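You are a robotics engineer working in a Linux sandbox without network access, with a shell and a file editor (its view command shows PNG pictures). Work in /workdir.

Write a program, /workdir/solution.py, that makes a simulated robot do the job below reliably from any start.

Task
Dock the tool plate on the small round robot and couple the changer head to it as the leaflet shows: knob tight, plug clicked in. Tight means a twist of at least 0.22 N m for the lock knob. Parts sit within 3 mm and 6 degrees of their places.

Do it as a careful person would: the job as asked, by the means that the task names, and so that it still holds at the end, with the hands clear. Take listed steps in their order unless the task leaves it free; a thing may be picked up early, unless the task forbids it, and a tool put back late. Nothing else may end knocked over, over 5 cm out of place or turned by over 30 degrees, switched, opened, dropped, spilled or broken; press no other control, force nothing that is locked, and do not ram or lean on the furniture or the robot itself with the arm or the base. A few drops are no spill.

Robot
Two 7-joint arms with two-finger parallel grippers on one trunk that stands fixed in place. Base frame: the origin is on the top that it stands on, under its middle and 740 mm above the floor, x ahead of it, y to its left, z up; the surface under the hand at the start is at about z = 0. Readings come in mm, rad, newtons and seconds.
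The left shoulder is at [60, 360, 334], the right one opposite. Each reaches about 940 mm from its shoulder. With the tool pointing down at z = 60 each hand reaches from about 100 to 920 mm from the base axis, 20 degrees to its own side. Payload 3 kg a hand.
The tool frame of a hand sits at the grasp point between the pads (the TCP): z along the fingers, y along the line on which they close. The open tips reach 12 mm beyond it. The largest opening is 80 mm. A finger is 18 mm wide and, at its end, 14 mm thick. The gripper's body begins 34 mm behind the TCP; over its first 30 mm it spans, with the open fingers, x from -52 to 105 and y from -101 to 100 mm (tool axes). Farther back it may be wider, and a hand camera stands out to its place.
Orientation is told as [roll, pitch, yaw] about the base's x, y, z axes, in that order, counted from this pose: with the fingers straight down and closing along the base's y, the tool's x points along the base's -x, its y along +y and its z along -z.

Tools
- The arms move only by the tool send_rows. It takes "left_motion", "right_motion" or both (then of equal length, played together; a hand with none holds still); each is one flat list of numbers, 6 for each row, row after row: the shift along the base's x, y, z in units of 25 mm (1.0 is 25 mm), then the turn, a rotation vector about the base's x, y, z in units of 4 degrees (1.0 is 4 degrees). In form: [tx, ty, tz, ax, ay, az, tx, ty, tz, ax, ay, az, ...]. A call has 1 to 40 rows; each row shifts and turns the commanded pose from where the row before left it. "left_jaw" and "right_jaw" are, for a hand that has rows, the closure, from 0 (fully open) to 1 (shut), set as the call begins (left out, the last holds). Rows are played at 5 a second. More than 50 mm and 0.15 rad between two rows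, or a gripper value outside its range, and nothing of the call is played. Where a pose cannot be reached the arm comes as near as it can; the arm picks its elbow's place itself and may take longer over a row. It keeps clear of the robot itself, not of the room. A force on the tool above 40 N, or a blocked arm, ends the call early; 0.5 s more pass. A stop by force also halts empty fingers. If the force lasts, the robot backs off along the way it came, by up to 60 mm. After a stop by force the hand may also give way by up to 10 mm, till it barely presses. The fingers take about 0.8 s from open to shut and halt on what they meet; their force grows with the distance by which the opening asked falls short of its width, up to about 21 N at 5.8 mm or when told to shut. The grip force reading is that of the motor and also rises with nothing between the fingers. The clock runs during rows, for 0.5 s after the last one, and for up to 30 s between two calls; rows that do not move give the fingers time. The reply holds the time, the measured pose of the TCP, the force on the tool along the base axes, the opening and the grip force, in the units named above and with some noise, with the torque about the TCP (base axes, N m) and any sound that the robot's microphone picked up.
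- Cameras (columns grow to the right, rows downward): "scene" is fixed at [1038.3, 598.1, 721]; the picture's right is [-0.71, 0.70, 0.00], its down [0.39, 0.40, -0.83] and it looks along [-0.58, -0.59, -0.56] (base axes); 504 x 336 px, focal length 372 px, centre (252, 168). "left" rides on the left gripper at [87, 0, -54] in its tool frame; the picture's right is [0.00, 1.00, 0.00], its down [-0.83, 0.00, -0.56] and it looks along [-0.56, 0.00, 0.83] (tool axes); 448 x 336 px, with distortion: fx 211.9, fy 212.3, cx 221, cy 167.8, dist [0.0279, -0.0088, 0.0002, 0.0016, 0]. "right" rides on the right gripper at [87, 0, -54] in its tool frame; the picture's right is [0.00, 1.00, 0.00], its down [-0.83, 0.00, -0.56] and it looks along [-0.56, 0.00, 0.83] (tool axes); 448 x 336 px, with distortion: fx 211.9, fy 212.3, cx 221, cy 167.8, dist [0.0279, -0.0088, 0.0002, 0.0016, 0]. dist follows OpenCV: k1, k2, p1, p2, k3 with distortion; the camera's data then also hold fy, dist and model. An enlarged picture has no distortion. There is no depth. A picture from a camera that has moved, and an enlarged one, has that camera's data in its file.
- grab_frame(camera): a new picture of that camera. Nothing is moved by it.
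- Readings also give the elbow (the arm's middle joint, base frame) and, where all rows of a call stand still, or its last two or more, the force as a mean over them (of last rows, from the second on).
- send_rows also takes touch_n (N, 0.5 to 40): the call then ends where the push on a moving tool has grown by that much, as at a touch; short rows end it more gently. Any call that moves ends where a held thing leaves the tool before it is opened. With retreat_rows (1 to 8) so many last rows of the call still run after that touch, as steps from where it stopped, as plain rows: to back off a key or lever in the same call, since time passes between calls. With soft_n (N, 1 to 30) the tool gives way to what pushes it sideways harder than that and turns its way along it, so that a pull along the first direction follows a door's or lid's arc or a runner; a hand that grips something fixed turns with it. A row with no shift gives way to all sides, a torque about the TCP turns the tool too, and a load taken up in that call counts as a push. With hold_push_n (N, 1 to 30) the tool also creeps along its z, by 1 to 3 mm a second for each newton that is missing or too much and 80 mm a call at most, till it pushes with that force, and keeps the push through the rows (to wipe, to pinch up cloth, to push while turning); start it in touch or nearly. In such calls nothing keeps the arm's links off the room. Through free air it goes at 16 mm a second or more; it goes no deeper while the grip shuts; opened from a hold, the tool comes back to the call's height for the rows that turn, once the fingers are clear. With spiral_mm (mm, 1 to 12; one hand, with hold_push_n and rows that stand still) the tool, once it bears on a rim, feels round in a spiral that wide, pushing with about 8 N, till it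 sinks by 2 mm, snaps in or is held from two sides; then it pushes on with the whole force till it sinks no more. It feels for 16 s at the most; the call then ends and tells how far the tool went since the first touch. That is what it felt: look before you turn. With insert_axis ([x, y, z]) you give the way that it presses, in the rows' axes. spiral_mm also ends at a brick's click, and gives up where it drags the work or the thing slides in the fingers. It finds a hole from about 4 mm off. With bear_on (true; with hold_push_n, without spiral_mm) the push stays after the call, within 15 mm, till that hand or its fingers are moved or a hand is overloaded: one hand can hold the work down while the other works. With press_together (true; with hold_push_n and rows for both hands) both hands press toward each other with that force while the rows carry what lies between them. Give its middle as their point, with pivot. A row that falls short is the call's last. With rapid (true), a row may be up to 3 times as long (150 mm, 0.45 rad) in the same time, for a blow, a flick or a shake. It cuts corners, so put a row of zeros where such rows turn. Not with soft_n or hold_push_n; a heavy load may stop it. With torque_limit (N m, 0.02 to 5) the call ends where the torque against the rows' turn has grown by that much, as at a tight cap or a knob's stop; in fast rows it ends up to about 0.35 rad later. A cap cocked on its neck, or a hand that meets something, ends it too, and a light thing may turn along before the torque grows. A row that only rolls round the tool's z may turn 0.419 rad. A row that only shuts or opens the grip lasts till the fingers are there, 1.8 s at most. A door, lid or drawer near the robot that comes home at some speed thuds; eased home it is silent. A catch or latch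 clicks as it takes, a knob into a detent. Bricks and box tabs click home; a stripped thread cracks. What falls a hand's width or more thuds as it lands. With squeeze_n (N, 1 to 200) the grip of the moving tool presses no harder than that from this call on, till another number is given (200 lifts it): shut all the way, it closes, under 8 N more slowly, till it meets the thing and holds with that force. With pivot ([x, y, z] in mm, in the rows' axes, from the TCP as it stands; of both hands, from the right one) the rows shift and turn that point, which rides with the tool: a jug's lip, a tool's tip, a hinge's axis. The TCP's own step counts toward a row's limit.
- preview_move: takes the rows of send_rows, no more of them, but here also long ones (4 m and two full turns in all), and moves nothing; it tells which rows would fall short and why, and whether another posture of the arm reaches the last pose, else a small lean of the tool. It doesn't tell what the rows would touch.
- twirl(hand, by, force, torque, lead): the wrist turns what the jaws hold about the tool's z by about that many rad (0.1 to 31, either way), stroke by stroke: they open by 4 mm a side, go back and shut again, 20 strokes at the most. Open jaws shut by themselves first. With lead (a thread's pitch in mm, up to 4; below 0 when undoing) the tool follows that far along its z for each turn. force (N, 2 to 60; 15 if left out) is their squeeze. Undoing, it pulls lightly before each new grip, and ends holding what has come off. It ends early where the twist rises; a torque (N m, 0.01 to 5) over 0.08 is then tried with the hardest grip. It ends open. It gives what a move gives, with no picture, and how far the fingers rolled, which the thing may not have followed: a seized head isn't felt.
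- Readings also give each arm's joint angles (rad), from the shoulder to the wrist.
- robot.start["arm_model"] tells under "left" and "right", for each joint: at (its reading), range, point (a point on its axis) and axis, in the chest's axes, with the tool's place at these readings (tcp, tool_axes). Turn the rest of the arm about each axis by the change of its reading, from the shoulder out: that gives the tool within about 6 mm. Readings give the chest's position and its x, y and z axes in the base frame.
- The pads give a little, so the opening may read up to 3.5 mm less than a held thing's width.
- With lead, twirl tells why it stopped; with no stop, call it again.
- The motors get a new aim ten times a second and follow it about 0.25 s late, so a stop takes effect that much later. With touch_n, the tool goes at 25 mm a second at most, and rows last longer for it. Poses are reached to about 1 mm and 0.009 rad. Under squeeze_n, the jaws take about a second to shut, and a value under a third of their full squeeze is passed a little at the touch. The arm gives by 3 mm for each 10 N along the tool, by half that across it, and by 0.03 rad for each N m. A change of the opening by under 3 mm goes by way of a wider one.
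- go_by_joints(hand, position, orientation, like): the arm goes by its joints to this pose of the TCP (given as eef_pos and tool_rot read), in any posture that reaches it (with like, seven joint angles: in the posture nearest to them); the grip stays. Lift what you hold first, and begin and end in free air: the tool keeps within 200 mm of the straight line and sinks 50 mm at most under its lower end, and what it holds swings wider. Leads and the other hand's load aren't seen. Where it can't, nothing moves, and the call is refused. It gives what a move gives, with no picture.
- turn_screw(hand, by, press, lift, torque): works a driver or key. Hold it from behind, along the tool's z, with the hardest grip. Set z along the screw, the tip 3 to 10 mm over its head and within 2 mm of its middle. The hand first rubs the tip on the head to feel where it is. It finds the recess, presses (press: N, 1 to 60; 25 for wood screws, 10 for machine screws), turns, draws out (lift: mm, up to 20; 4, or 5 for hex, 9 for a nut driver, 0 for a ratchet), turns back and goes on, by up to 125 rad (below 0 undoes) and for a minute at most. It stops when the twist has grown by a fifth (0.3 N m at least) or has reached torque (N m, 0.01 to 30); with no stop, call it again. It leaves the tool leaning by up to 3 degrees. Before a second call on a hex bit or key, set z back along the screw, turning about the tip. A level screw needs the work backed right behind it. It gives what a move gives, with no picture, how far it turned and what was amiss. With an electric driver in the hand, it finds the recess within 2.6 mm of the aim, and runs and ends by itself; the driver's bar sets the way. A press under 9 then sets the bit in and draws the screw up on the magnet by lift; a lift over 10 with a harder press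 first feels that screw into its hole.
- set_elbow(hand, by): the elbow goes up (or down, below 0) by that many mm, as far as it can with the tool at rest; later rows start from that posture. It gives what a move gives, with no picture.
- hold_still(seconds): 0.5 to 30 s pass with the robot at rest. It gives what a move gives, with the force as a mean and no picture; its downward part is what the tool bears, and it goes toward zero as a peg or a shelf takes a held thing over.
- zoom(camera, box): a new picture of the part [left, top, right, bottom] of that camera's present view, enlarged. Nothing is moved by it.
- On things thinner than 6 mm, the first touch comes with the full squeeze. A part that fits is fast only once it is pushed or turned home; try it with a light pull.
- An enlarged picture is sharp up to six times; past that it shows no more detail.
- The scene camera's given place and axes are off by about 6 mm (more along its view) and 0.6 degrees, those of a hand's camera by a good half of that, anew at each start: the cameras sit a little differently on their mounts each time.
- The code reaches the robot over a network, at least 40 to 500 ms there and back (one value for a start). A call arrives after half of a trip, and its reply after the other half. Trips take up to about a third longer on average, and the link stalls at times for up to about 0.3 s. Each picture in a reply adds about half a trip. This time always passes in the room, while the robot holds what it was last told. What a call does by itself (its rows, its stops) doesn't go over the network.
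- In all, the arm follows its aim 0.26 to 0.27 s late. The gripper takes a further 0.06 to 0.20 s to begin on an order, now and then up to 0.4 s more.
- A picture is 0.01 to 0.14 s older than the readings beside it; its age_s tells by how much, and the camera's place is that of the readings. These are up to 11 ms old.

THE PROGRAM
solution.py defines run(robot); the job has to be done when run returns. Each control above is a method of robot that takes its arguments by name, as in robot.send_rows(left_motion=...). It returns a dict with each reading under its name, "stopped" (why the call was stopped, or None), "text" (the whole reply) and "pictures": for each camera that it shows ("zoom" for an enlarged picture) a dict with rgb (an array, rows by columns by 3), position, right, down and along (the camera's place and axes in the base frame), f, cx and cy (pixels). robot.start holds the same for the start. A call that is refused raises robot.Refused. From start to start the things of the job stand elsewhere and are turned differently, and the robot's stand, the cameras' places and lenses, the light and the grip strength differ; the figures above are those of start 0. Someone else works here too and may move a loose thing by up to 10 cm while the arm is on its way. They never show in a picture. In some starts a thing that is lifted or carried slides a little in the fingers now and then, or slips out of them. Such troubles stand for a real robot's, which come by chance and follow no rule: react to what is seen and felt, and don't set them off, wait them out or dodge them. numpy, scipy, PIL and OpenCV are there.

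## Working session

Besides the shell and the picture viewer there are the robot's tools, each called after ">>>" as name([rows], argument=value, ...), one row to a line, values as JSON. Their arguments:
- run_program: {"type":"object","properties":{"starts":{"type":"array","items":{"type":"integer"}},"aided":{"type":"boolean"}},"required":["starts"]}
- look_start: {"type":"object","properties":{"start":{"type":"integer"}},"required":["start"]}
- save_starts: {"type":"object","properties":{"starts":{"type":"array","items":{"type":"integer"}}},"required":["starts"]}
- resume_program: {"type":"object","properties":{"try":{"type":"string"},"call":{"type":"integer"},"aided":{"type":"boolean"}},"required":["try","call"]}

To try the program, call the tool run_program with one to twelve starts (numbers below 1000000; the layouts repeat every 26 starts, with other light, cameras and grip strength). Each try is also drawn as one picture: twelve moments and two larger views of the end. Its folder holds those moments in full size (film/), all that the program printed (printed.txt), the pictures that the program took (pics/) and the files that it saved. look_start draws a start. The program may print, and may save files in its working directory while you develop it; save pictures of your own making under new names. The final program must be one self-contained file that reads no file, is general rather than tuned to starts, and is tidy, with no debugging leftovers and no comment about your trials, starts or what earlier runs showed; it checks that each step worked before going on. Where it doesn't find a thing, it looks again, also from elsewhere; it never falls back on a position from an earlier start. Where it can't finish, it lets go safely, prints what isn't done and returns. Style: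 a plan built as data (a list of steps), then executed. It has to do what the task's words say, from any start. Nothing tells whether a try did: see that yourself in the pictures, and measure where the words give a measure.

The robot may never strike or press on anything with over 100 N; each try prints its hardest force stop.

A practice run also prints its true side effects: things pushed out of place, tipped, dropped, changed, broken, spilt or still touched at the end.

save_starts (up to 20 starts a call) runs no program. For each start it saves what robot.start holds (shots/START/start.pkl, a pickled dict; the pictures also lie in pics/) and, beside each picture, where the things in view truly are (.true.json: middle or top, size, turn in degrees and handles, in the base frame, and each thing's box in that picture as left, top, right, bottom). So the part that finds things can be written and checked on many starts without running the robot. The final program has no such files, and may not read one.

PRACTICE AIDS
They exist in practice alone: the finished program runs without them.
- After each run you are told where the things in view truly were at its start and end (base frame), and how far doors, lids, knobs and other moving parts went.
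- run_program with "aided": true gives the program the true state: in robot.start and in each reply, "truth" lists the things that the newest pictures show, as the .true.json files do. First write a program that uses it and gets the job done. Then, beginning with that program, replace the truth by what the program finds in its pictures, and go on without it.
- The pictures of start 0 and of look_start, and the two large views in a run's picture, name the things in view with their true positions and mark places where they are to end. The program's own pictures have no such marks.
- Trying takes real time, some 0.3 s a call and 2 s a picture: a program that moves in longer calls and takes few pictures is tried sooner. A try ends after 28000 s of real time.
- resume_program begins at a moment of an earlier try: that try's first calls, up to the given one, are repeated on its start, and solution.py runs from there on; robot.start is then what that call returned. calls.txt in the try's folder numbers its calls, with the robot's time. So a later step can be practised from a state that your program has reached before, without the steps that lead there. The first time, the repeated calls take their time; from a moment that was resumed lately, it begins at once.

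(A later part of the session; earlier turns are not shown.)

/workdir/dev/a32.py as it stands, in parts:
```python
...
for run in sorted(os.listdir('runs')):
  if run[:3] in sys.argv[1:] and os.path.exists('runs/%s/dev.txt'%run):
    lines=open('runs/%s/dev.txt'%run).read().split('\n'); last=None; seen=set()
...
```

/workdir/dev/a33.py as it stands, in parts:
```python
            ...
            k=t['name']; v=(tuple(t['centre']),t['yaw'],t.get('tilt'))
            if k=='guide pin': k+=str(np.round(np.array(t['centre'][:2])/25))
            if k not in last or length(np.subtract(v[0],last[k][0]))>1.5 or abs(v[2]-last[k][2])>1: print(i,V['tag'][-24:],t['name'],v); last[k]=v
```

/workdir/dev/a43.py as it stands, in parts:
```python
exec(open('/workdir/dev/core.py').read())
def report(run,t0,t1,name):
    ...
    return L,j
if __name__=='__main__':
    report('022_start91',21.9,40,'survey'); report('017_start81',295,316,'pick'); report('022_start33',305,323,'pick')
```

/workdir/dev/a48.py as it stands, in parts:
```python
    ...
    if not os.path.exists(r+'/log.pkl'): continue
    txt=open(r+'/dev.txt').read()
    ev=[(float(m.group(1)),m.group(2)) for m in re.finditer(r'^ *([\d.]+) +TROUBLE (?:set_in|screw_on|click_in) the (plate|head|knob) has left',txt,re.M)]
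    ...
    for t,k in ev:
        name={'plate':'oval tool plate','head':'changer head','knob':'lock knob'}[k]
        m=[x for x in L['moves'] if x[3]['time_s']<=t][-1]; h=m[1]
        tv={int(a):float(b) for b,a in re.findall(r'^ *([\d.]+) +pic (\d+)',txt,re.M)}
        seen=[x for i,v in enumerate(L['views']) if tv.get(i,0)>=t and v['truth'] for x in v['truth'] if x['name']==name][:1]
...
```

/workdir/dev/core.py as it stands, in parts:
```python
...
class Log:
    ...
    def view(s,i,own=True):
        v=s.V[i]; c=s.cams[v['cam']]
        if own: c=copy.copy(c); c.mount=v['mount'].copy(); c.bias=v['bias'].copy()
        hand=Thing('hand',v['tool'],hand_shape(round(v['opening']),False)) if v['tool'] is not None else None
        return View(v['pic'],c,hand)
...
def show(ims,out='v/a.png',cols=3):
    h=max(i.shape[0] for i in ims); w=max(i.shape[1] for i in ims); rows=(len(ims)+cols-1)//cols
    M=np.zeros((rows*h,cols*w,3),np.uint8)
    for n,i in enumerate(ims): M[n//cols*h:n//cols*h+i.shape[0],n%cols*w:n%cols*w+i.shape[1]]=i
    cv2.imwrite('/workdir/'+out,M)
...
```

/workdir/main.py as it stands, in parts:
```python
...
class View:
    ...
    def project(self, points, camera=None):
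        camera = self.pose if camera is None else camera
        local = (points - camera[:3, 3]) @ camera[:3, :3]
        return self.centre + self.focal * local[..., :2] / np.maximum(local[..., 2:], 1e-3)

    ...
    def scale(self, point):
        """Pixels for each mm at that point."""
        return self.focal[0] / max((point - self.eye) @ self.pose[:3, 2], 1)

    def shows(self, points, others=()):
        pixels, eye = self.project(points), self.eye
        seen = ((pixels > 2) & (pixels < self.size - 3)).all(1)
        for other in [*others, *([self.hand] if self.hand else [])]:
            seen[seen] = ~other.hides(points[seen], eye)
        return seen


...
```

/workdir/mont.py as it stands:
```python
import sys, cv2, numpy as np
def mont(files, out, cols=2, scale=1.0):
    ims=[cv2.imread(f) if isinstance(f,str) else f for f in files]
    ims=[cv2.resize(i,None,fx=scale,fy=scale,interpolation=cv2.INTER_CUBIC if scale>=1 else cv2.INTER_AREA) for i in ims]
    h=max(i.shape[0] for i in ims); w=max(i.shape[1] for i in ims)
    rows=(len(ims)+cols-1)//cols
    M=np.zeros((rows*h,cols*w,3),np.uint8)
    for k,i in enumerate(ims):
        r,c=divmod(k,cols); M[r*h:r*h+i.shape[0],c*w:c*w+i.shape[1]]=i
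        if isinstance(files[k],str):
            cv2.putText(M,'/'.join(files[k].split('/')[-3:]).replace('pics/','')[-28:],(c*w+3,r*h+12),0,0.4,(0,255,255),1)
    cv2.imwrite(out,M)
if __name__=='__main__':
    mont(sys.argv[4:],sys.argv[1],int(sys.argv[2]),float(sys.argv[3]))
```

```bash
cd /workdir && cat > dev/a49.py <<'E'
exec(open('/workdir/dev/core.py').read())
import re
def views_of(run,name,t0):
    L=Log(run); txt=open(L.dir+'/dev.txt').read(); tv={int(a):float(b) for b,a in re.findall(r'^ *([\d.]+) +pic (\d+)',txt,re.M)}
    out=[]
    for i,v in enumerate(L.V):
        if tv.get(i,0)>=t0 and v['truth']:
            for x in v['truth']:
                if x['name']==name: out.append((i,tv[i],x))
    return L,out
def drop_time(run,key):
    return [float(m) for m in re.findall(r'^ *([\d.]+) +FORCED DROP '+key,open('runs/%s/dev.txt'%run).read(),re.M)][0]
if __name__=='__main__':
  ims=[]
  for run,name,key in (('025_start132','oval tool plate','plate'),('025_start141','oval tool plate','plate'),('025_start133','lock knob','knob'),('025_start134','lock knob','knob'),('025_start149','lock knob','knob'),('025_start137','guide pin','pin 2')):
    L,out=views_of(run,name,drop_time(run,key)); last=None
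    if key=='pin 2': out=[o for o in out if o[2]['centre'][2]<100]
    for i,t,x in out:
        s=(np.round(x['centre']).tolist(),x['tilt'],round(x['yaw']))
        if s!=last: print(run,i,t,L.V[i]['tag'],s); last=s
    for part in (out[:len(out)//3+1],out[-len(out)//3:]):
        def q(o):
            v=L.view(o[0]); c=np.array(o[2]['centre'],float); return v.scale(c)*v.shows(c[None])[0]
        i,t,x=max(part,key=q); v=L.view(i); c=v.project(np.array(x['centre'],float)); r=v.scale(np.array(x['centre'],float))*(85 if key=='plate' else 45)
        im=cv2.getRectSubPix(v.rgb[...,::-1].astype(np.uint8),(int(2*r),int(2*r)),(float(c[0]),float(c[1]))); im=cv2.resize(im,(260,260),interpolation=cv2.INTER_CUBIC)
        cv2.putText(im,'%s p%d tilt %s'%(run[9:],i,x['tilt']),(4,16),0,.5,(0,255,255),1); ims.append(im)
  show(ims,cols=4)
E
python3 dev/a49.py
```

```text
025_start132 50 404.5 line_up/fetch/find ([294.0, -203.0, 17.0], 122, 3)
025_start141 36 268.9 fetch/find/inspect ([444.0, -160.0, 149.0], 30, -93)
025_start133 55 483.2 fetch/find/inspect ([557.0, -125.0, 118.0], 90, 32)
025_start133 61 530.9 fetch/set_down/look_in_hand ([216.0, -149.0, 45.0], 88, -141)
025_start133 62 542.8 fetch/pick/look_again ([216.0, -146.0, 17.0], 90, -150)
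025_start133 64 574.4 fetch/set_down/look_in_hand ([215.0, -150.0, 48.0], 90, -150)
025_start133 65 586.2 fetch/pick/look_again ([215.0, -148.0, 17.0], 90, -150)
025_start133 67 616.2 fetch/set_down/look_in_hand ([215.0, -147.0, 47.0], 90, -150)
025_start133 68 627.4 fetch/pick/look_again ([215.0, -147.0, 17.0], 90, -150)
025_start133 70 655.3 fetch/set_down/look_in_hand ([215.0, -148.0, 47.0], 90, -150)
025_start133 71 666.0 fetch/pick/look_again ([216.0, -148.0, 17.0], 90, -150)
025_start133 73 704.7 fetch/set_down/look_in_hand ([215.0, -147.0, 47.0], 90, -150)
025_start133 74 716.1 fetch/pick/look_again ([215.0, -147.0, 17.0], 90, -150)
025_start133 76 740.5 fetch/set_down/look_in_hand ([214.0, -148.0, 47.0], 90, -151)
025_start133 77 753.5 fetch/pick/look_again ([215.0, -148.0, 17.0], 90, -150)
025_start133 79 776.8 fetch/set_down/look_in_hand ([217.0, -149.0, 48.0], 90, -150)
025_start133 80 787.2 fetch/pick/look_again ([215.0, -147.0, 17.0], 90, -150)
025_start133 82 811.0 fetch/set_down/look_in_hand ([216.0, -149.0, 47.0], 90, -150)
025_start133 83 821.6 fetch/pick/look_again ([215.0, -147.0, 17.0], 90, -150)
025_start133 85 845.1 fetch/set_down/look_in_hand ([216.0, -149.0, 48.0], 90, -149)
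025_start133 86 855.5 fetch/pick/look_again ([216.0, -149.0, 17.0], 90, -150)
025_start133 88 878.8 fetch/set_down/look_in_hand ([215.0, -148.0, 49.0], 90, -150)
025_start133 89 889.7 fetch/pick/look_again ([215.0, -148.0, 17.0], 90, -150)
025_start133 91 920.6 fetch/set_down/look_in_hand ([215.0, -147.0, 47.0], 90, -150)
025_start133 92 931.0 fetch/pick/look_again ([215.0, -147.0, 17.0], 90, -150)
025_start133 94 953.7 fetch/set_down/look_in_hand ([215.0, -147.0, 49.0], 90, -150)
025_start133 95 967.2 fetch/pick/look_again ([215.0, -147.0, 17.0], 90, -150)
025_start133 97 992.8 fetch/set_down/look_in_hand ([215.0, -149.0, 47.0], 90, -150)
025_start133 98 1003.8 fetch/pick/look_again ([216.0, -147.0, 17.0], 90, -150)
025_start133 100 1033.3 fetch/set_down/look_in_hand ([216.0, -147.0, 47.0], 90, -150)
025_start133 101 1044.5 fetch/pick/look_again ([216.0, -148.0, 17.0], 90, -150)
025_start133 103 1070.1 fetch/set_down/look_in_hand ([216.0, -146.0, 47.0], 90, -150)
025_start133 104 1081.5 fetch/pick/look_again ([215.0, -149.0, 17.0], 90, -150)
025_start133 106 1110.8 fetch/set_down/look_in_hand ([214.0, -147.0, 48.0], 90, -150)
025_start133 107 1122.1 fetch/pick/look_again ([215.0, -146.0, 17.0], 90, -150)
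025_start133 109 1153.0 fetch/set_down/look_in_hand ([215.0, -149.0, 48.0], 90, -150)
025_start133 110 1164.0 fetch/pick/look_again ([216.0, -148.0, 17.0], 90, -150)
025_start133 117 1237.0 fetch/set_down/look_in_hand ([216.0, -148.0, 48.0], 92, 22)
025_start133 118 1248.0 fetch/pick/look_again ([214.0, -147.0, 17.0], 90, 30)
025_start133 120 1284.3 fetch/set_down/look_in_hand ([229.0, -156.0, 47.0], 90, -91)
025_start133 121 1295.8 fetch/pick/look_again ([229.0, -156.0, 17.0], 90, -90)
025_start133 123 1330.8 fetch/set_down/look_in_hand ([229.0, -156.0, 48.0], 90, -91)
025_start133 124 1342.5 fetch/pick/look_again ([230.0, -156.0, 17.0], 90, -91)
025_start133 126 1382.2 fetch/set_down/look_in_hand ([229.0, -156.0, 48.0], 90, -91)
025_start133 127 1393.5 fetch/pick/look_again ([228.0, -157.0, 17.0], 90, -91)
025_start133 129 1425.9 fetch/set_down/look_in_hand ([228.0, -154.0, 48.0], 90, -90)
025_start133 130 1436.8 fetch/pick/look_again ([229.0, -156.0, 17.0], 90, -90)
025_start133 132 1467.3 fetch/set_down/look_in_hand ([231.0, -155.0, 47.0], 91, -93)
025_start133 133 1480.4 fetch/pick/look_again ([229.0, -156.0, 17.0], 90, -90)
025_start133 135 1509.3 fetch/set_down/look_in_hand ([229.0, -157.0, 48.0], 90, -90)
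025_start133 136 1520.2 fetch/pick/look_again ([229.0, -154.0, 17.0], 90, -90)
025_start133 138 1549.3 fetch/set_down/look_in_hand ([229.0, -157.0, 47.0], 90, -90)
025_start133 139 1559.9 fetch/pick/look_again ([229.0, -155.0, 17.0], 90, -90)
025_start133 141 1589.0 fetch/set_down/look_in_hand ([229.0, -155.0, 47.0], 90, -91)
025_start133 142 1599.6 fetch/pick/look_again ([229.0, -157.0, 17.0], 90, -90)
025_start133 144 1628.8 fetch/set_down/look_in_hand ([229.0, -155.0, 45.0], 90, -90)
025_start133 145 1640.1 fetch/pick/look_again ([229.0, -156.0, 17.0], 90, -90)
025_start133 147 1672.2 fetch/set_down/look_in_hand ([229.0, -156.0, 49.0], 90, -90)
025_start133 148 1682.7 fetch/pick/look_again ([229.0, -156.0, 17.0], 90, -90)
025_start133 150 1715.2 fetch/set_down/look_in_hand ([228.0, -157.0, 47.0], 90, -90)
025_start133 151 1726.2 fetch/pick/look_again ([230.0, -154.0, 17.0], 90, -90)
025_start133 153 1754.3 fetch/set_down/look_in_hand ([229.0, -157.0, 48.0], 90, -91)
025_start133 154 1765.0 fetch/pick/look_again ([228.0, -154.0, 18.0], 90, -90)
025_start133 156 1794.3 fetch/set_down/look_in_hand ([229.0, -156.0, 47.0], 90, -89)
025_start133 157 1805.0 fetch/pick/look_again ([228.0, -152.0, 18.0], 90, -91)
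025_start133 159 1816.5 line_up/fetch/find ([215.0, -157.0, 9.0], 180, -145)
025_start134 68 630.6 line_up/fetch/find ([164.0, -158.0, 9.0], 180, -32)
025_start149 147 1185.4 fetch/find/inspect ([380.0, -85.0, 109.0], 180, 33)
025_start137 55 998.5 line_up/fetch/find ([227.0, 97.0, 6.0], 90, -19)
```

View /workdir/v/a.png

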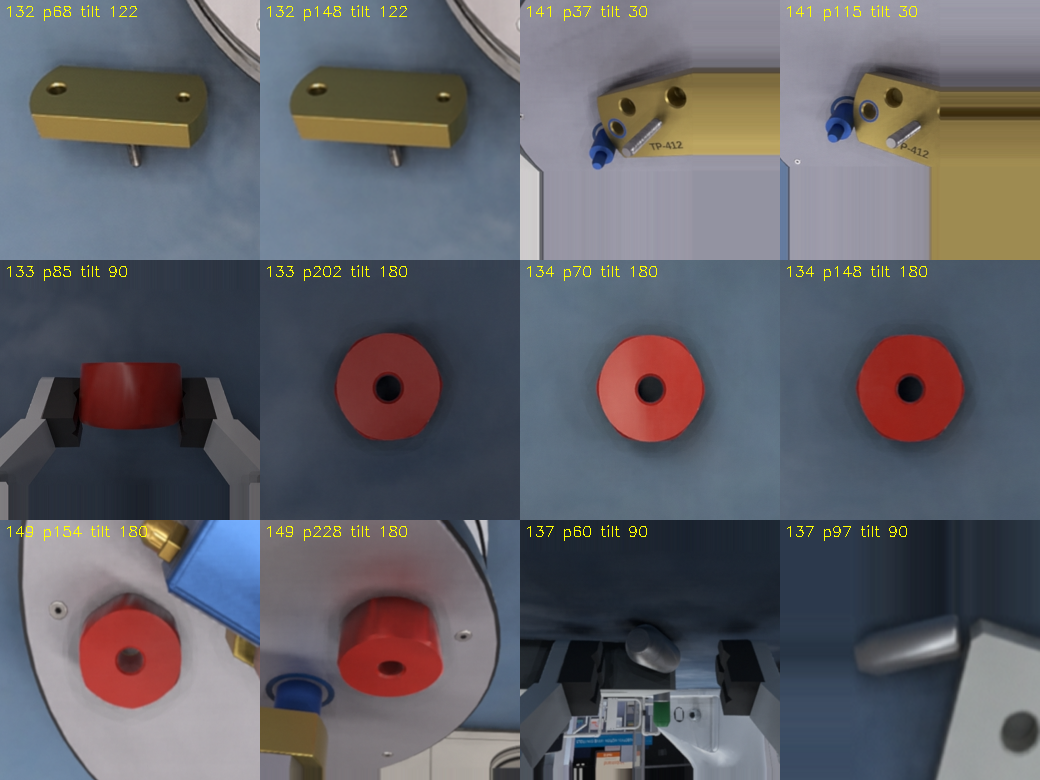

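```bash
cd /workdir && cat > dev/a50.py <<'E'
import glob,pickle,os,numpy as np,re
rows=[];nrun=0;withd=0;npick={}
for r in sorted(glob.glob('runs/01[3-7]_*')+glob.glob('runs/02[245]_*')):
    if not os.path.exists(r+'/log.pkl'): continue
    L=pickle.load(open(r+'/log.pkl','rb')); nrun+=1; n0=len(rows)
    held=None; grip=None
    for nm,h,k,rep in L['moves']:
        w=rep[h+'_gripper_width']; p=np.array(rep[h+'_eef_pos'])
        S=[s for s in L['snaps'] if s['t']<rep['time_s']]
        if not S: continue
        S=S[-1]
        if k.get(h+'_jaw')==1.0 and w>4 and S['name'] in('look_again','pick'):
            grip=(h,rep['time_s'],p,S['args'][0],w); path=0; last=p; npick[S['args'][0].rstrip(' 12')]=npick.get(S['args'][0].rstrip(' 12'),0)+1; continue
        if grip and grip[0]==h:
            path+=np.linalg.norm(p-last); last=p
            if h+'_jaw' in k and k[h+'_jaw']<1: grip=None; continue
            if w<grip[4]-4.5 or 'held thing left' in (rep['stopped'] or ''):
                c=S['things']['round robot'][1][:2,3]
                rows.append((grip[3],r[5:],rep['time_s']-grip[1],path,p[2],np.linalg.norm(p[:2]-c),np.linalg.norm(p[:2]-grip[2][:2]),S['name'])); grip=None
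    withd+=len(rows)>n0
print(nrun,'runs',withd,'with drops',len(rows),npick)
for x in sorted(rows): print('%-11s %-12s dt %4.1f path %3.0f z %3.0f r %3.0f away %3.0f %s'%x)
E
python3 dev/a50.py
```

```text
94 runs 33 with drops 54 {'blue post': 109, 'orange post': 112, 'plate': 114, 'pin': 197, 'head': 105, 'knob': 134, 'plug': 91}
blue post   013_start7   dt  6.9 path 258 z 150 r  38 away 193 approach
blue post   014_start40  dt  4.8 path 210 z 169 r 334 away 127 approach
blue post   017_start81  dt  1.2 path  54 z  82 r 256 away   1 look_again
blue post   025_start132 dt  8.9 path 383 z 141 r 274 away 321 approach
blue post   025_start132 dt 13.2 path 372 z 142 r  44 away 263 approach
blue post   025_start136 dt  6.2 path 196 z 169 r 151 away 112 approach
head        013_start11  dt  2.1 path  54 z  70 r 242 away   1 look_again
head        013_start16  dt  4.5 path 213 z 216 r 170 away  61 approach
head        014_start30  dt  4.2 path 229 z 243 r 284 away  26 approach
head        014_start31  dt 12.1 path 233 z 241 r 289 away  53 park
head        015_start36  dt  4.2 path 203 z 217 r 191 away  22 approach
head        015_start40  dt  4.1 path 226 z 242 r 212 away  16 approach
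head        015_start40  dt  4.9 path 238 z 240 r 154 away  72 approach
head        017_start67  dt  8.9 path 269 z 214 r 136 away 158 park
head        017_start84  dt  2.0 path  54 z  72 r 267 away   0 look_again
head        017_start86  dt  4.9 path 205 z 189 r 195 away  94 approach
head        022_start69  dt  6.0 path 201 z 217 r 241 away   0 approach
head        025_start139 dt  1.5 path  55 z  72 r 250 away   0 look_again
head        025_start139 dt  3.4 path  57 z  72 r 254 away   1 approach
knob        013_start14  dt 52.1 path 411 z 191 r   2 away 211 lower
knob        015_start60  dt  1.1 path  56 z  71 r 413 away   1 look_again
knob        025_start133 dt  1.3 path  56 z  73 r 274 away   1 look_again
orange post 015_start58  dt  1.5 path  54 z  83 r 283 away   1 look_again
orange post 016_start66  dt  1.2 path  55 z  82 r 333 away   1 look_again
orange post 022_start67  dt  6.0 path 271 z 241 r 173 away 147 approach
orange post 022_start69  dt  1.3 path  55 z  82 r 353 away   1 look_again
orange post 025_start139 dt  1.5 path  54 z  84 r 365 away   1 look_again
orange post 025_start139 dt  1.5 path  55 z  71 r 354 away   1 look_again
orange post 025_start142 dt  1.4 path  54 z  82 r 207 away   0 look_again
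pin 1       013_start11  dt  4.7 path 216 z 241 r 155 away  36 approach
pin 1       013_start2   dt  1.4 path  54 z  82 r 410 away   1 look_again
pin 1       017_start81  dt  4.2 path 168 z 189 r 269 away  35 approach
pin 1       024_start112 dt  5.6 path 315 z 190 r  80 away 239 approach
pin 2       025_start139 dt  5.1 path 207 z 238 r 167 away   2 approach
pin 2       025_start142 dt  7.5 path 321 z 239 r  99 away 207 approach
pin 2       025_start142 dt  7.6 path 227 z 240 r 273 away  33 park
plate       013_start1   dt  1.6 path  55 z  90 r 241 away   1 look_again
plate       013_start2   dt  3.1 path  55 z  91 r 350 away   0 approach
plate       013_start2   dt  3.3 path  56 z  92 r 254 away   1 approach
plate       014_start36  dt  2.4 path  56 z  92 r 283 away   1 approach
plate       014_start44  dt  8.0 path 204 z 240 r 201 away  32 park
plate       015_start60  dt  1.1 path  54 z  90 r 256 away   1 look_again
plate       015_start64  dt  1.3 path  54 z  90 r 254 away   1 look_again
plate       015_start64  dt  2.8 path  56 z  92 r 253 away   0 approach
plate       016_start53  dt 10.5 path 221 z 194 r 144 away 100 approach
plate       017_start69  dt  1.3 path  54 z  91 r 206 away   0 look_again
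plate       017_start69  dt  6.6 path 249 z 195 r 156 away 163 approach
plate       022_start67  dt  3.4 path  55 z  91 r 236 away   0 approach
plate       025_start139 dt  5.2 path 222 z 197 r 155 away 130 approach
plug        014_start43  dt  4.6 path 204 z 234 r 158 away   1 approach
plug        015_start60  dt  1.2 path  55 z  83 r 207 away   1 look_again
plug        016_start57  dt  3.6 path  57 z  83 r 290 away   1 approach
plug        025_start136 dt  5.0 path 220 z 241 r 172 away  46 approach
plug        025_start139 dt  1.5 path  56 z  82 r 231 away   0 look_again
```

```bash
cd /workdir && ls dev | tr '\n' ' '; grep -l -i resume dev/*.py; diff <(tail -n 60 runs/021_start71/solution.py) /dev/null | tail -45 | cut -c1-220; head -5 runs/021_start71/calls.txt; cat > dev/a51.py <<'E'
exec(open('/workdir/dev/core.py').read())
ims=[]
for run in ('024_start104','024_start108','024_start33','024_start119','022_start82','025_start134','025_start149','025_start133'):
    L=Log(run); c=[(i,x) for i,v in enumerate(L.V) if v['truth'] and v['cam']!='scene' for x in v['truth'] if x['name']=='lock knob' and x['tilt'] in ((0,) if run<'025' else (180,)) and x['centre'][2]<110]
    def q(o):
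        v=L.view(o[0]); p=np.array(o[1]['centre'],float); return v.scale(p)*v.shows(p[None]+[[20,20,0],[-20,-20,0]]).all()
    c=sorted(c,key=q)[::-1]
    for i,x in (c[0],c[2]):
        v=L.view(i); p=np.array(x['centre'],float); u=v.project(p); r=v.scale(p)*28
        im=cv2.resize(cv2.getRectSubPix(v.rgb[...,::-1].astype(np.uint8),(int(2*r),int(2*r)),(float(u[0]),float(u[1]))),(200,200),interpolation=cv2.INTER_CUBIC)
        cv2.putText(im,'%s p%d t%s'%(run[9:],i,x['tilt']),(4,16),0,.45,(0,255,255),1); ims.append(im)
show(ims,cols=6)
E
python3 dev/a51.py
```

```text
a1.py a10.py a11.py a12.py a13.py a14.py a15.py a16.py a17.py a18.py a19.py a2.py a20.py a21.py a22.py a23.py a24.py a25.py a26.py a27.py a28.py a29.py a3.py a30.py a31.py a32.py a33.py a34.py a35.py a36.py a37.py a38.py a39.py a4.py a40.py a41.py a42.py a43.py a44.py a45.py a46.py a47.py a48.py a49.py a5.py a50.py a6.py a7.py a8.py a9.py c1.py cases.txt core.py e1.py e2.py e3.py e4.py e5.py e6.py ed.py fit0.py h1.py hand.pkl handlib.py k1.py k2.py k3.py k4.py lib0.py lib1.py m1.py m10.py m2.py m3.py m4.py m5.py m6.py m7.py m8.py m9.py mkhand.py p1.py par3.pkl plot.py s1.py s2.py s3.py slides.py solution_022.py stress.py sw.pkl t_gbj.py top.py truth.py wrap.py x1.py x2.py 1,18d0
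< import numpy as np
< def run(robot):
<     h='right'
<     def rows(r,**k): return robot.send_rows(**{h+'_motion':[float(x) for x in np.ravel(r)]},**{(h+'_'+a if a=='jaw' else a):b for a,b in k.items()})
<     def turn():
<         out={}
<         for x in robot.grab_frame(camera=h).get('truth') or []:
<             if x['name'][-4:] in ('knob','head','late'): out[x['name'][-4:]]=(x['yaw'],x['centre'][2])
<         return out
<     r=robot.twirl(hand=h,by=12,lead=1.25,torque=0.15); print(r['stopped'],r[h+'_eef_pos'],turn())
<     for rep in range(2):
<         d=(np.array([430.3,-149.7,183])-r[h+'_eef_pos'])/25
<         r=rows([[*d,0,0,0],[0]*6]); r=rows([[0]*6]*6,jaw=1.0); print('shut',r[h+'_eef_pos'],r[h+'_force'],r[h+'_ft_torque'],r[h+'_grasp_force'],turn())
<         r=rows([[0,0,-1.2/25,0,0,0]]*2+[[0]*6]*2); print('push',r[h+'_eef_pos'],r[h+'_force'],r[h+'_ft_torque'])
<         for i in range(11):
<             r=rows([[0,0,0,0,0,-0.25]]*2+[[0]*6]*2)
<             print('yaw %.1f z %.1f'%(np.degrees(r[h+'_tool_rot'][2]),r[h+'_eef_pos'][2]),'F',r[h+'_force'],'tz',r[h+'_ft_torque'][2],turn())
<         r=rows([[0]*6]*4,jaw=0.35); print('open',turn())
1 0.1 s zoom
2 0.3 s zoom
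3 0.3 s zoom
4 5.3 s preview_move
5 8.0 s send_rows
```

View /workdir/v/a.png

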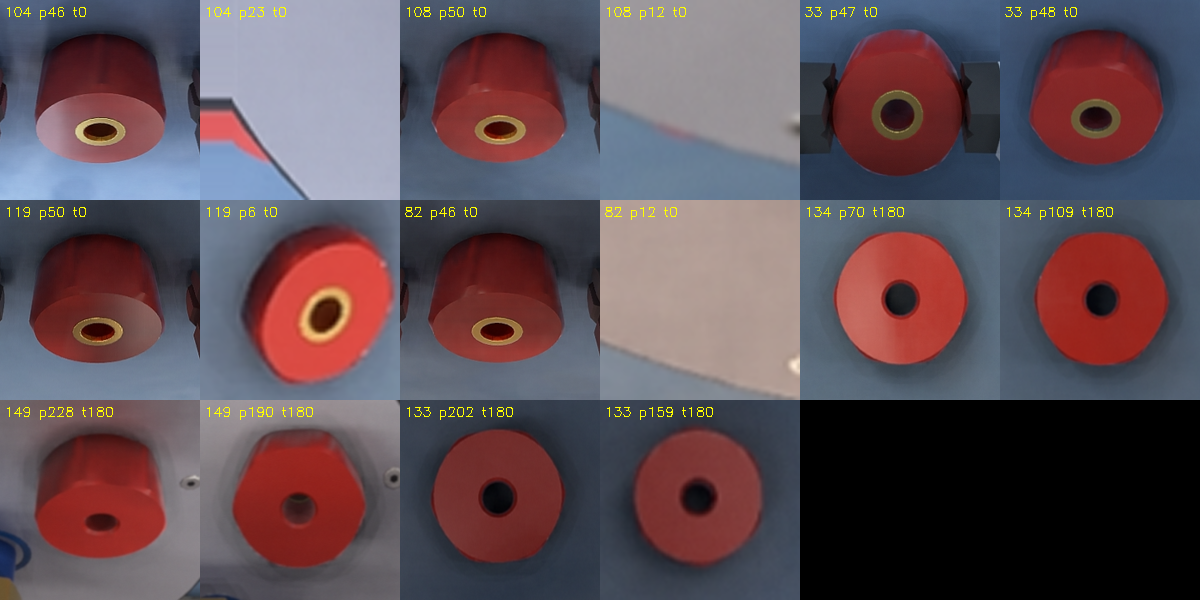

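```bash
cd /workdir && ls && wc -l src/*.py && cat build.sh && ls dev runs | head -150
```

```text
build.sh
dev
main.py
mont.py
pics
runs
shots
solution.py
src
src_012
src_013
src_015
src_016
src_017
src_022
src_025
start0
tr.sh
v
   119 src/1_geometry.py
   214 src/2_shapes.py
   472 src/3_vision.py
   246 src/4_arm.py
   384 src/5_plan.py
   629 src/6_job.py
  2064 total
#!/bin/bash
cd /workdir; cat src/*.py > main.py
if [ "$1" = final ]; then cp main.py solution.py; else cat main.py dev/wrap.py $1 > solution.py; fi
python3 -c "exec(open('main.py').read())" && wc -l main.py
dev:
a1.py
a10.py
a11.py
a12.py
a13.py
a14.py
a15.py
a16.py
a17.py
a18.py
a19.py
a2.py
a20.py
a21.py
a22.py
a23.py
a24.py
a25.py
a26.py
a27.py
a28.py
a29.py
a3.py
a30.py
a31.py
a32.py
a33.py
a34.py
a35.py
a36.py
a37.py
a38.py
a39.py
a4.py
a40.py
a41.py
a42.py
a43.py
a44.py
a45.py
a46.py
a47.py
a48.py
a49.py
a5.py
a50.py
a51.py
a6.py
a7.py
a8.py
a9.py
c1.py
cases.txt
core.py
e1.py
e2.py
e3.py
e4.py
e5.py
e6.py
ed.py
fit0.py
h1.py
hand.pkl
handlib.py
k1.py
k2.py
k3.py
k4.py
lib0.py
lib1.py
m1.py
m10.py
m2.py
m3.py
m4.py
m5.py
m6.py
m7.py
m8.py
m9.py
mkhand.py
p1.py
par3.pkl
plot.py
s1.py
s2.py
s3.py
slides.py
solution_022.py
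stress.py
sw.pkl
t_gbj.py
top.py
truth.py
wrap.py
x1.py
x2.py

runs:
002_start0
003_start3
004_start3
005_start3
006_start3
007_start7
008_start12
009_start0
009_start4
010_start0
010_start2
010_start4
011_start0
011_start2
011_start4
012_start1
012_start10
012_start11
012_start12
012_start2
012_start3
012_start4
012_start5
012_start6
012_start7
012_start8
012_start9
013_start1
013_start10
013_start11
013_start13
013_start14
013_start15
013_start16
013_start2
013_start4
013_start6
013_start7
013_start9
014_start26
014_start29
014_start30
014_start31
014_start33
014_start34
014_start36
014_start38
014_start40
014_start43
```

```bash
cd /workdir && cat src/1_geometry.py src/2_shapes.py
```

```text
"""Dock the tool plate on the round robot and couple the changer head to it.

Lengths are in mm and angles in degrees, in the robot's base frame, unless a name says otherwise.
A pose is a 4 x 4 matrix. A hand's state is (x, y, z, yaw, pitch): its fingers always close level.
"""
import copy
import itertools
from contextlib import suppress
from dataclasses import dataclass, field, replace
from functools import lru_cache

import cv2
import numpy as np
from numpy.lib.stride_tricks import sliding_window_view
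from scipy.ndimage import gaussian_filter1d
from scipy.optimize import least_squares
from scipy.sparse.csgraph import dijkstra
from scipy.spatial import ConvexHull, KDTree
from scipy.spatial.distance import cdist
from scipy.spatial.transform import Rotation


class Trouble(Exception):
    """Something did not work out; the step may be tried again."""
    weight = 1


class DeadEnd(Trouble):
    """Every way was tried, so that trying again is less likely to help."""
    weight = 4


def ask(robot, control, **arguments):
    try:
        return getattr(robot, control)(**arguments)
    except robot.Refused as refusal:
        raise Trouble(f"{control} was refused: {refusal}") from refusal


# ------------------------------------------------------------------------------------ geometry

UP = np.array([0.0, 0.0, 1.0])
TOOL_DOWN = np.diag([-1.0, 1.0, -1.0, 1.0])


def pose(place=(0, 0, 0), yaw=0.0, pitch=0.0, roll=0.0):
    matrix = np.eye(4)
    matrix[:3, :3] = Rotation.from_euler("xyz", [roll, pitch, yaw], degrees=True).as_matrix()
    matrix[:3, 3] = place
    return matrix


def tool_poses(states):
    """The tool's poses for an array of hand states."""
    states = np.reshape(states, (-1, 5))
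    matrices = np.tile(np.eye(4), (len(states), 1, 1))
    matrices[:, :3, :3] = Rotation.from_euler("yz", states[:, [4, 3]], degrees=True).as_matrix()
    matrices[:, :3, 3] = states[:, :3]
    return matrices @ TOOL_DOWN


def state_of(tool):
    """The hand state nearest to a pose of the tool."""
    turn = (tool @ TOOL_DOWN)[:3, :3]
    angles = np.degrees([np.arctan2(-turn[0, 1], turn[1, 1]), np.arctan2(-turn[2, 0], turn[2, 2])])
    return np.r_[tool[:3, 3], angles]


def nudge(offsets):
    """A small motion, given as a shift and a rotation vector."""
    matrix = np.eye(4)
    matrix[:3, :3] = cv2.Rodrigues(np.radians(offsets[3:]))[0]
    matrix[:3, 3] = offsets[:3]
    return matrix


def inverse(matrix):
    return np.linalg.inv(matrix)


def moved(matrix, points):
    return np.asarray(points, float) @ matrix[:3, :3].T + matrix[:3, 3]


def length(vectors):
    return np.linalg.norm(vectors, axis=-1)


def unit(vectors):
    return vectors / np.maximum(length(vectors), 1e-9)[..., None]


def heading(vector):
    return np.degrees(np.arctan2(vector[..., 1], vector[..., 0]))


def direction(yaw):
    return np.array([np.cos(np.radians(yaw)), np.sin(np.radians(yaw)), 0.0])


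def wrapped(angle):
    return (angle + 180) % 360 - 180


def angle_between(first, second):
    return float(np.degrees(np.arccos(np.clip(first @ second, -1, 1))))


def hull_of(*groups):
    """The corners of the least convex area that holds some groups of flat points."""
    points = np.vstack(groups).astype(np.float32)
    return cv2.convexHull(points)[:, 0] if len(points) else points


def thinned(points, step):
    """Indices of about one point for each cube of the given size."""
    return np.unique(np.floor(points / step + 0.37).astype(int), axis=0, return_index=True)[1]


# -------------------------------------------------------------------------------------- shapes

CAMERA_IN_TOOL = np.array([[0, -0.827, -0.562, 87], [1, 0, 0, 0], [0, -0.562, 0.827, -54], [0, 0, 0, 1]])


class Solid:
    """A convex piece of one colour."""

    def __init__(self, colour, *corners):
        self.colour = colour
        self.hull = ConvexHull(np.vstack(corners))
        self.corners = self.hull.points[self.hull.vertices]
        self.planes = np.unique(self.hull.equations.round(4) + 0.0, axis=0)

    def edges(self, step):
        """Rows of: a point on an edge, the edge's direction, the normals of its two faces."""
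        hull, rows = self.hull, []
        for face, others in enumerate(hull.neighbors):
            for other in others[others > face]:
                first, second = hull.equations[[face, other], :3]
                if first @ second < 0.99999:
                    a, b = hull.points[np.intersect1d(hull.simplices[face], hull.simplices[other])]
                    count = max(1, round(length(b - a) / step))
                    rows += [np.r_[a + (b - a) * (i + 0.5) / count, unit(b - a), first, second]
                             for i in range(count)]
        return np.array(rows)

    def faces(self, step):
        """Rows of: a point on the surface, the normal there."""
        rows = []
        for (a, b, c), plane in zip(self.hull.points[self.hull.simplices], self.hull.equations):
            count = int(2 * max(length(b - a), length(c - a)) / step) + 1
            u, v = (np.mgrid[:count, :count].reshape(2, -1, 1) + 1 / 3) / count
            points = (a + u * (b - a) + v * (c - a))[(u + v)[:, 0] < 1]
            rows.append(np.c_[points, np.tile(plane[:3], (len(points), 1))])
        rows = np.vstack(rows)
        return rows[thinned(rows[:, :3], step)]

    def distance(self, points):
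        """How far points lie outside: exact over a face, too small beside an edge."""
        return (points @ self.planes[:, :3].T + self.planes[:, 3]).max(-1)

    def hides(self, points, eye):
        height = points @ self.planes[:, :3].T + self.planes[:, 3] + 0.3
        climb = (eye - points) @ self.planes[:, :3].T
        crossing = -height / np.where(np.abs(climb) < 1e-9, 1e-9, climb)
        enter = np.where(climb < 0, crossing, 0).max(1)
        return enter < np.where(climb >= 0, crossing, 1).min(1)


@dataclass
class Mark:
    """A ring on a top face or, with no inner radius, a rim such as the mouth of a hole."""
    centre: tuple
    outer: float
    inner: float = 0.0
    colour: str = ""


class Shape:
    """A thing's solids and marks, with points on its edges and faces. Its foot is at z = 0.

    Solids given as bulk take up room, but are too rough to be matched with pictures.
    """

    def __init__(self, solids, marks=(), step=2.5, bulk=()):
        self.solids, self.marks = [*solids, *bulk], marks
        self.corners = np.vstack([solid.corners for solid in self.solids])
        low, high = self.corners.min(0), self.corners.max(0)
        self.size, self.middle = high - low, (low + high) / 2
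        self.radius = length(self.corners - self.middle).max()
        edges, faces, colours = [solid.edges(step) for solid in solids], [], []
        for solid in solids:
            rows = solid.faces(step)
            for mark in marks:
                rows = rows[length(rows[:, :3] - mark.centre) > mark.outer + 1]
            faces.append(rows)
            colours += [solid.colour] * len(rows)
        for mark in marks:
            out, up = circle(1, 0, 28), np.tile(UP, (28, 1))
            edges += [np.c_[mark.centre + radius * out, np.cross(up, out), up, up]
                      for radius in (mark.inner, mark.outer) if radius]
            if mark.colour:
                faces.append(np.c_[mark.centre + (mark.inner + mark.outer) / 2 * out, up])
                colours += [mark.colour] * 28
        self.edges, self.faces, self.colours = np.vstack(edges), np.vstack(faces), np.array(colours)
        skin = np.vstack([self.corners, self.edges[:, :3], self.faces[:, :3]]
                         + [solid.faces(step)[:, :3] for solid in bulk])
        self.skin = skin[thinned(skin, max(step, 4))]

    def distance(self, points):
        return np.min([solid.distance(points) for solid in self.solids], axis=0)

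    def hides(self, points, eye):
        hidden = length(np.cross(unit(points - eye), self.middle - eye)) < self.radius
        if hidden.any():
            hidden[hidden] = np.any([solid.hides(points[hidden], eye) for solid in self.solids], axis=0)
        return hidden


def circle(radius, z, count=32):
    return np.array([radius * direction(360 * i / count) + z * UP for i in range(count)])


def box(x, y, z):
    return np.array(list(itertools.product(x, y, z)), float)


def turned(colour, *profile, count=32):
    """A round solid from pairs of radius and height."""
    return Solid(colour, *[circle(radius, z, count) for radius, z in profile])


def oval(colour, radius, half_width, height):
    """A disc with two flat sides."""
    limit = np.degrees(np.arcsin(half_width / radius))
    rim = np.array([side * radius * direction(a) for a in np.linspace(-limit, limit, 13) for side in (1, -1)])
    return Solid(colour, rim, rim + height * UP)


def rest_post(colour, spigot, pin):
    return Shape([turned(colour, (spigot - 1.2, 0), (spigot, 1.5), (spigot, 12)),
                  turned(colour, (10, 12), (10, 36)),
                  turned(colour, (pin, 36), (pin, 45), (pin - 1.5, 49))])


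@lru_cache(None)
def hand_shape(opening, with_camera=True):
    """The gripper, in the tool's frame."""
    gap = opening / 2
    fingers = [Solid("", box((-9, 9), (side * gap, side * (gap + 14)), (-8, 12)),
                     box((-10.5, 10.5), (side * (gap + 13), side * (gap + 28)), (-34,))) for side in (1, -1)]
    palm = Solid("", box((-19, 19), (-101, 101), (-34,)), box((-32, 32), (-103, 103), (-85, -160)))
    sensor = Solid("", box((-52, -20), (-16, 16), (-78, -42)))
    camera = Solid("", moved(CAMERA_IN_TOOL, box((-13, 13), (-13, 13), (-25, 0))))
    stalk = Solid("", box((88,), (-6, 6), (-76, -62)), box((28,), (-6, 6), (-96, -80)))
    return Shape(fingers + [palm, sensor] + [camera, stalk] * with_camera, step=12)


ROUND_PARTS = ("blue post", "orange post", "pin", "knob", "plug")
FLAT_TOPS = {"round robot": 100, "holder": 18, "plate": 140, "head": 166}
PIN_HOLES = [(-20, 15), (20, 15)]
RINGS = [Mark((-38, 0, 100), 14.95, 12, "blue ink"), Mark((38, 0, 100), 14.95, 12, "orange ink")]
DRUM = [turned("grey", (118, 88), (118, 100), count=72), turned("", (126, 10), (126, 45), (118, 86), count=72)]
SHAPES = {
    "drum": Shape(DRUM, step=10),
    "round robot": Shape([], [Mark((0, 0, 100), 118), *RINGS], step=10, bulk=DRUM),
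    "blue post": rest_post("blue", 6, 5),
    "orange post": rest_post("orange", 5, 3.5),
    "plate": Shape(
        [oval("gold", 51.6, 26.8, 16), turned("", (3.8, 16), (3.8, 54), count=16)],
        [Mark((-38, 0, 16), 8.4, 6.7, "not gold"), Mark((38, 0, 16), 8.4, 6.7)]
        + [Mark((*hole, 16), 7.3) for hole in PIN_HOLES], step=3),
    "pin": Shape([turned("steel", (5, 0), (6, 1), (6, 30), (3.5, 36))], step=1.5),
    "head": Shape(
        [oval("grey", 45.8, 26.7, 26), Solid("blue", box((-75.5, -45), (-16.8, 16.8), (0, 21.5))),
         Solid("black", box((45.7, 81.8), (-17.8, 17.8), (0, 26)))],
        [Mark((0, 0, 26), 5.5), Mark((64, 0, 26), 7.3)] + [Mark((*hole, 26), 7.3) for hole in PIN_HOLES], step=3,
        bulk=[Solid("", box((-87, -75), (-13, 13), (6, 16)))]),
    "knob": Shape([turned("red", (17.2, 0), (16.7, 18))], [Mark((0, 0, 18), 6.4, 4.4)]),
    "plug": Shape([turned("", (5.5, 0), (6, 1), (6, 10)), turned("", (9, 10), (9, 20.1)),
                   turned("green", (8.9, 20.1), (8.9, 37.1), (5.8, 43.2))]),
    "holder": Shape([Solid("white", box((-75, 75), (-50, 50), (0, 18)))], step=8),
    "leaflet": Shape([Solid("white", box((-210, 210), (-95, -93), (0,)), box((-210, 210), (52, 54), (265,)))], step=14,
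                     bulk=[Solid("", box((-208, 208), (-90, 96), (0,)), box((-208, 208), (54,), (260,)))]),
    "mast": Shape([turned("", (55, 0), (55, 50)), Solid("", box((-130, 70), (-35, 35), (50, 115))),
                   Solid("", circle(22, 115, 12), circle(22, 800, 12) - (165, 0, 0))], step=14),
    "arm base": Shape([turned("", (80, 0), (70, 400)),
                       Solid("", box((-155, 35), (-100, 100), (0, 20)), box((-155, 0), (-75, 75), (110,)))], step=20),
}


@dataclass
class Thing:
    """A shape at a pose."""
    name: str
    pose: np.ndarray
    shape: Shape = None
    score: float = 0.0

    def __post_init__(self):
        self.shape = self.shape or SHAPES[self.name]

    @property
    def middle(self):
        return moved(self.pose, self.shape.middle)

    @property
    def skin(self):
        return moved(self.pose, self.shape.skin)

    def at(self, new_pose):
        return Thing(self.name, new_pose, self.shape, self.score)

    def distance(self, points):
        return self.shape.distance(moved(inverse(self.pose), points))

    def hides(self, points, eye):
        back = inverse(self.pose)
        return self.shape.hides(moved(back, points), moved(back, eye))


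def by_score(thing):
    return thing.score


def best_first(things):
    return sorted(things, key=by_score, reverse=True)


def upright(thing):
    return thing.pose[2, 2] > 0.95
```

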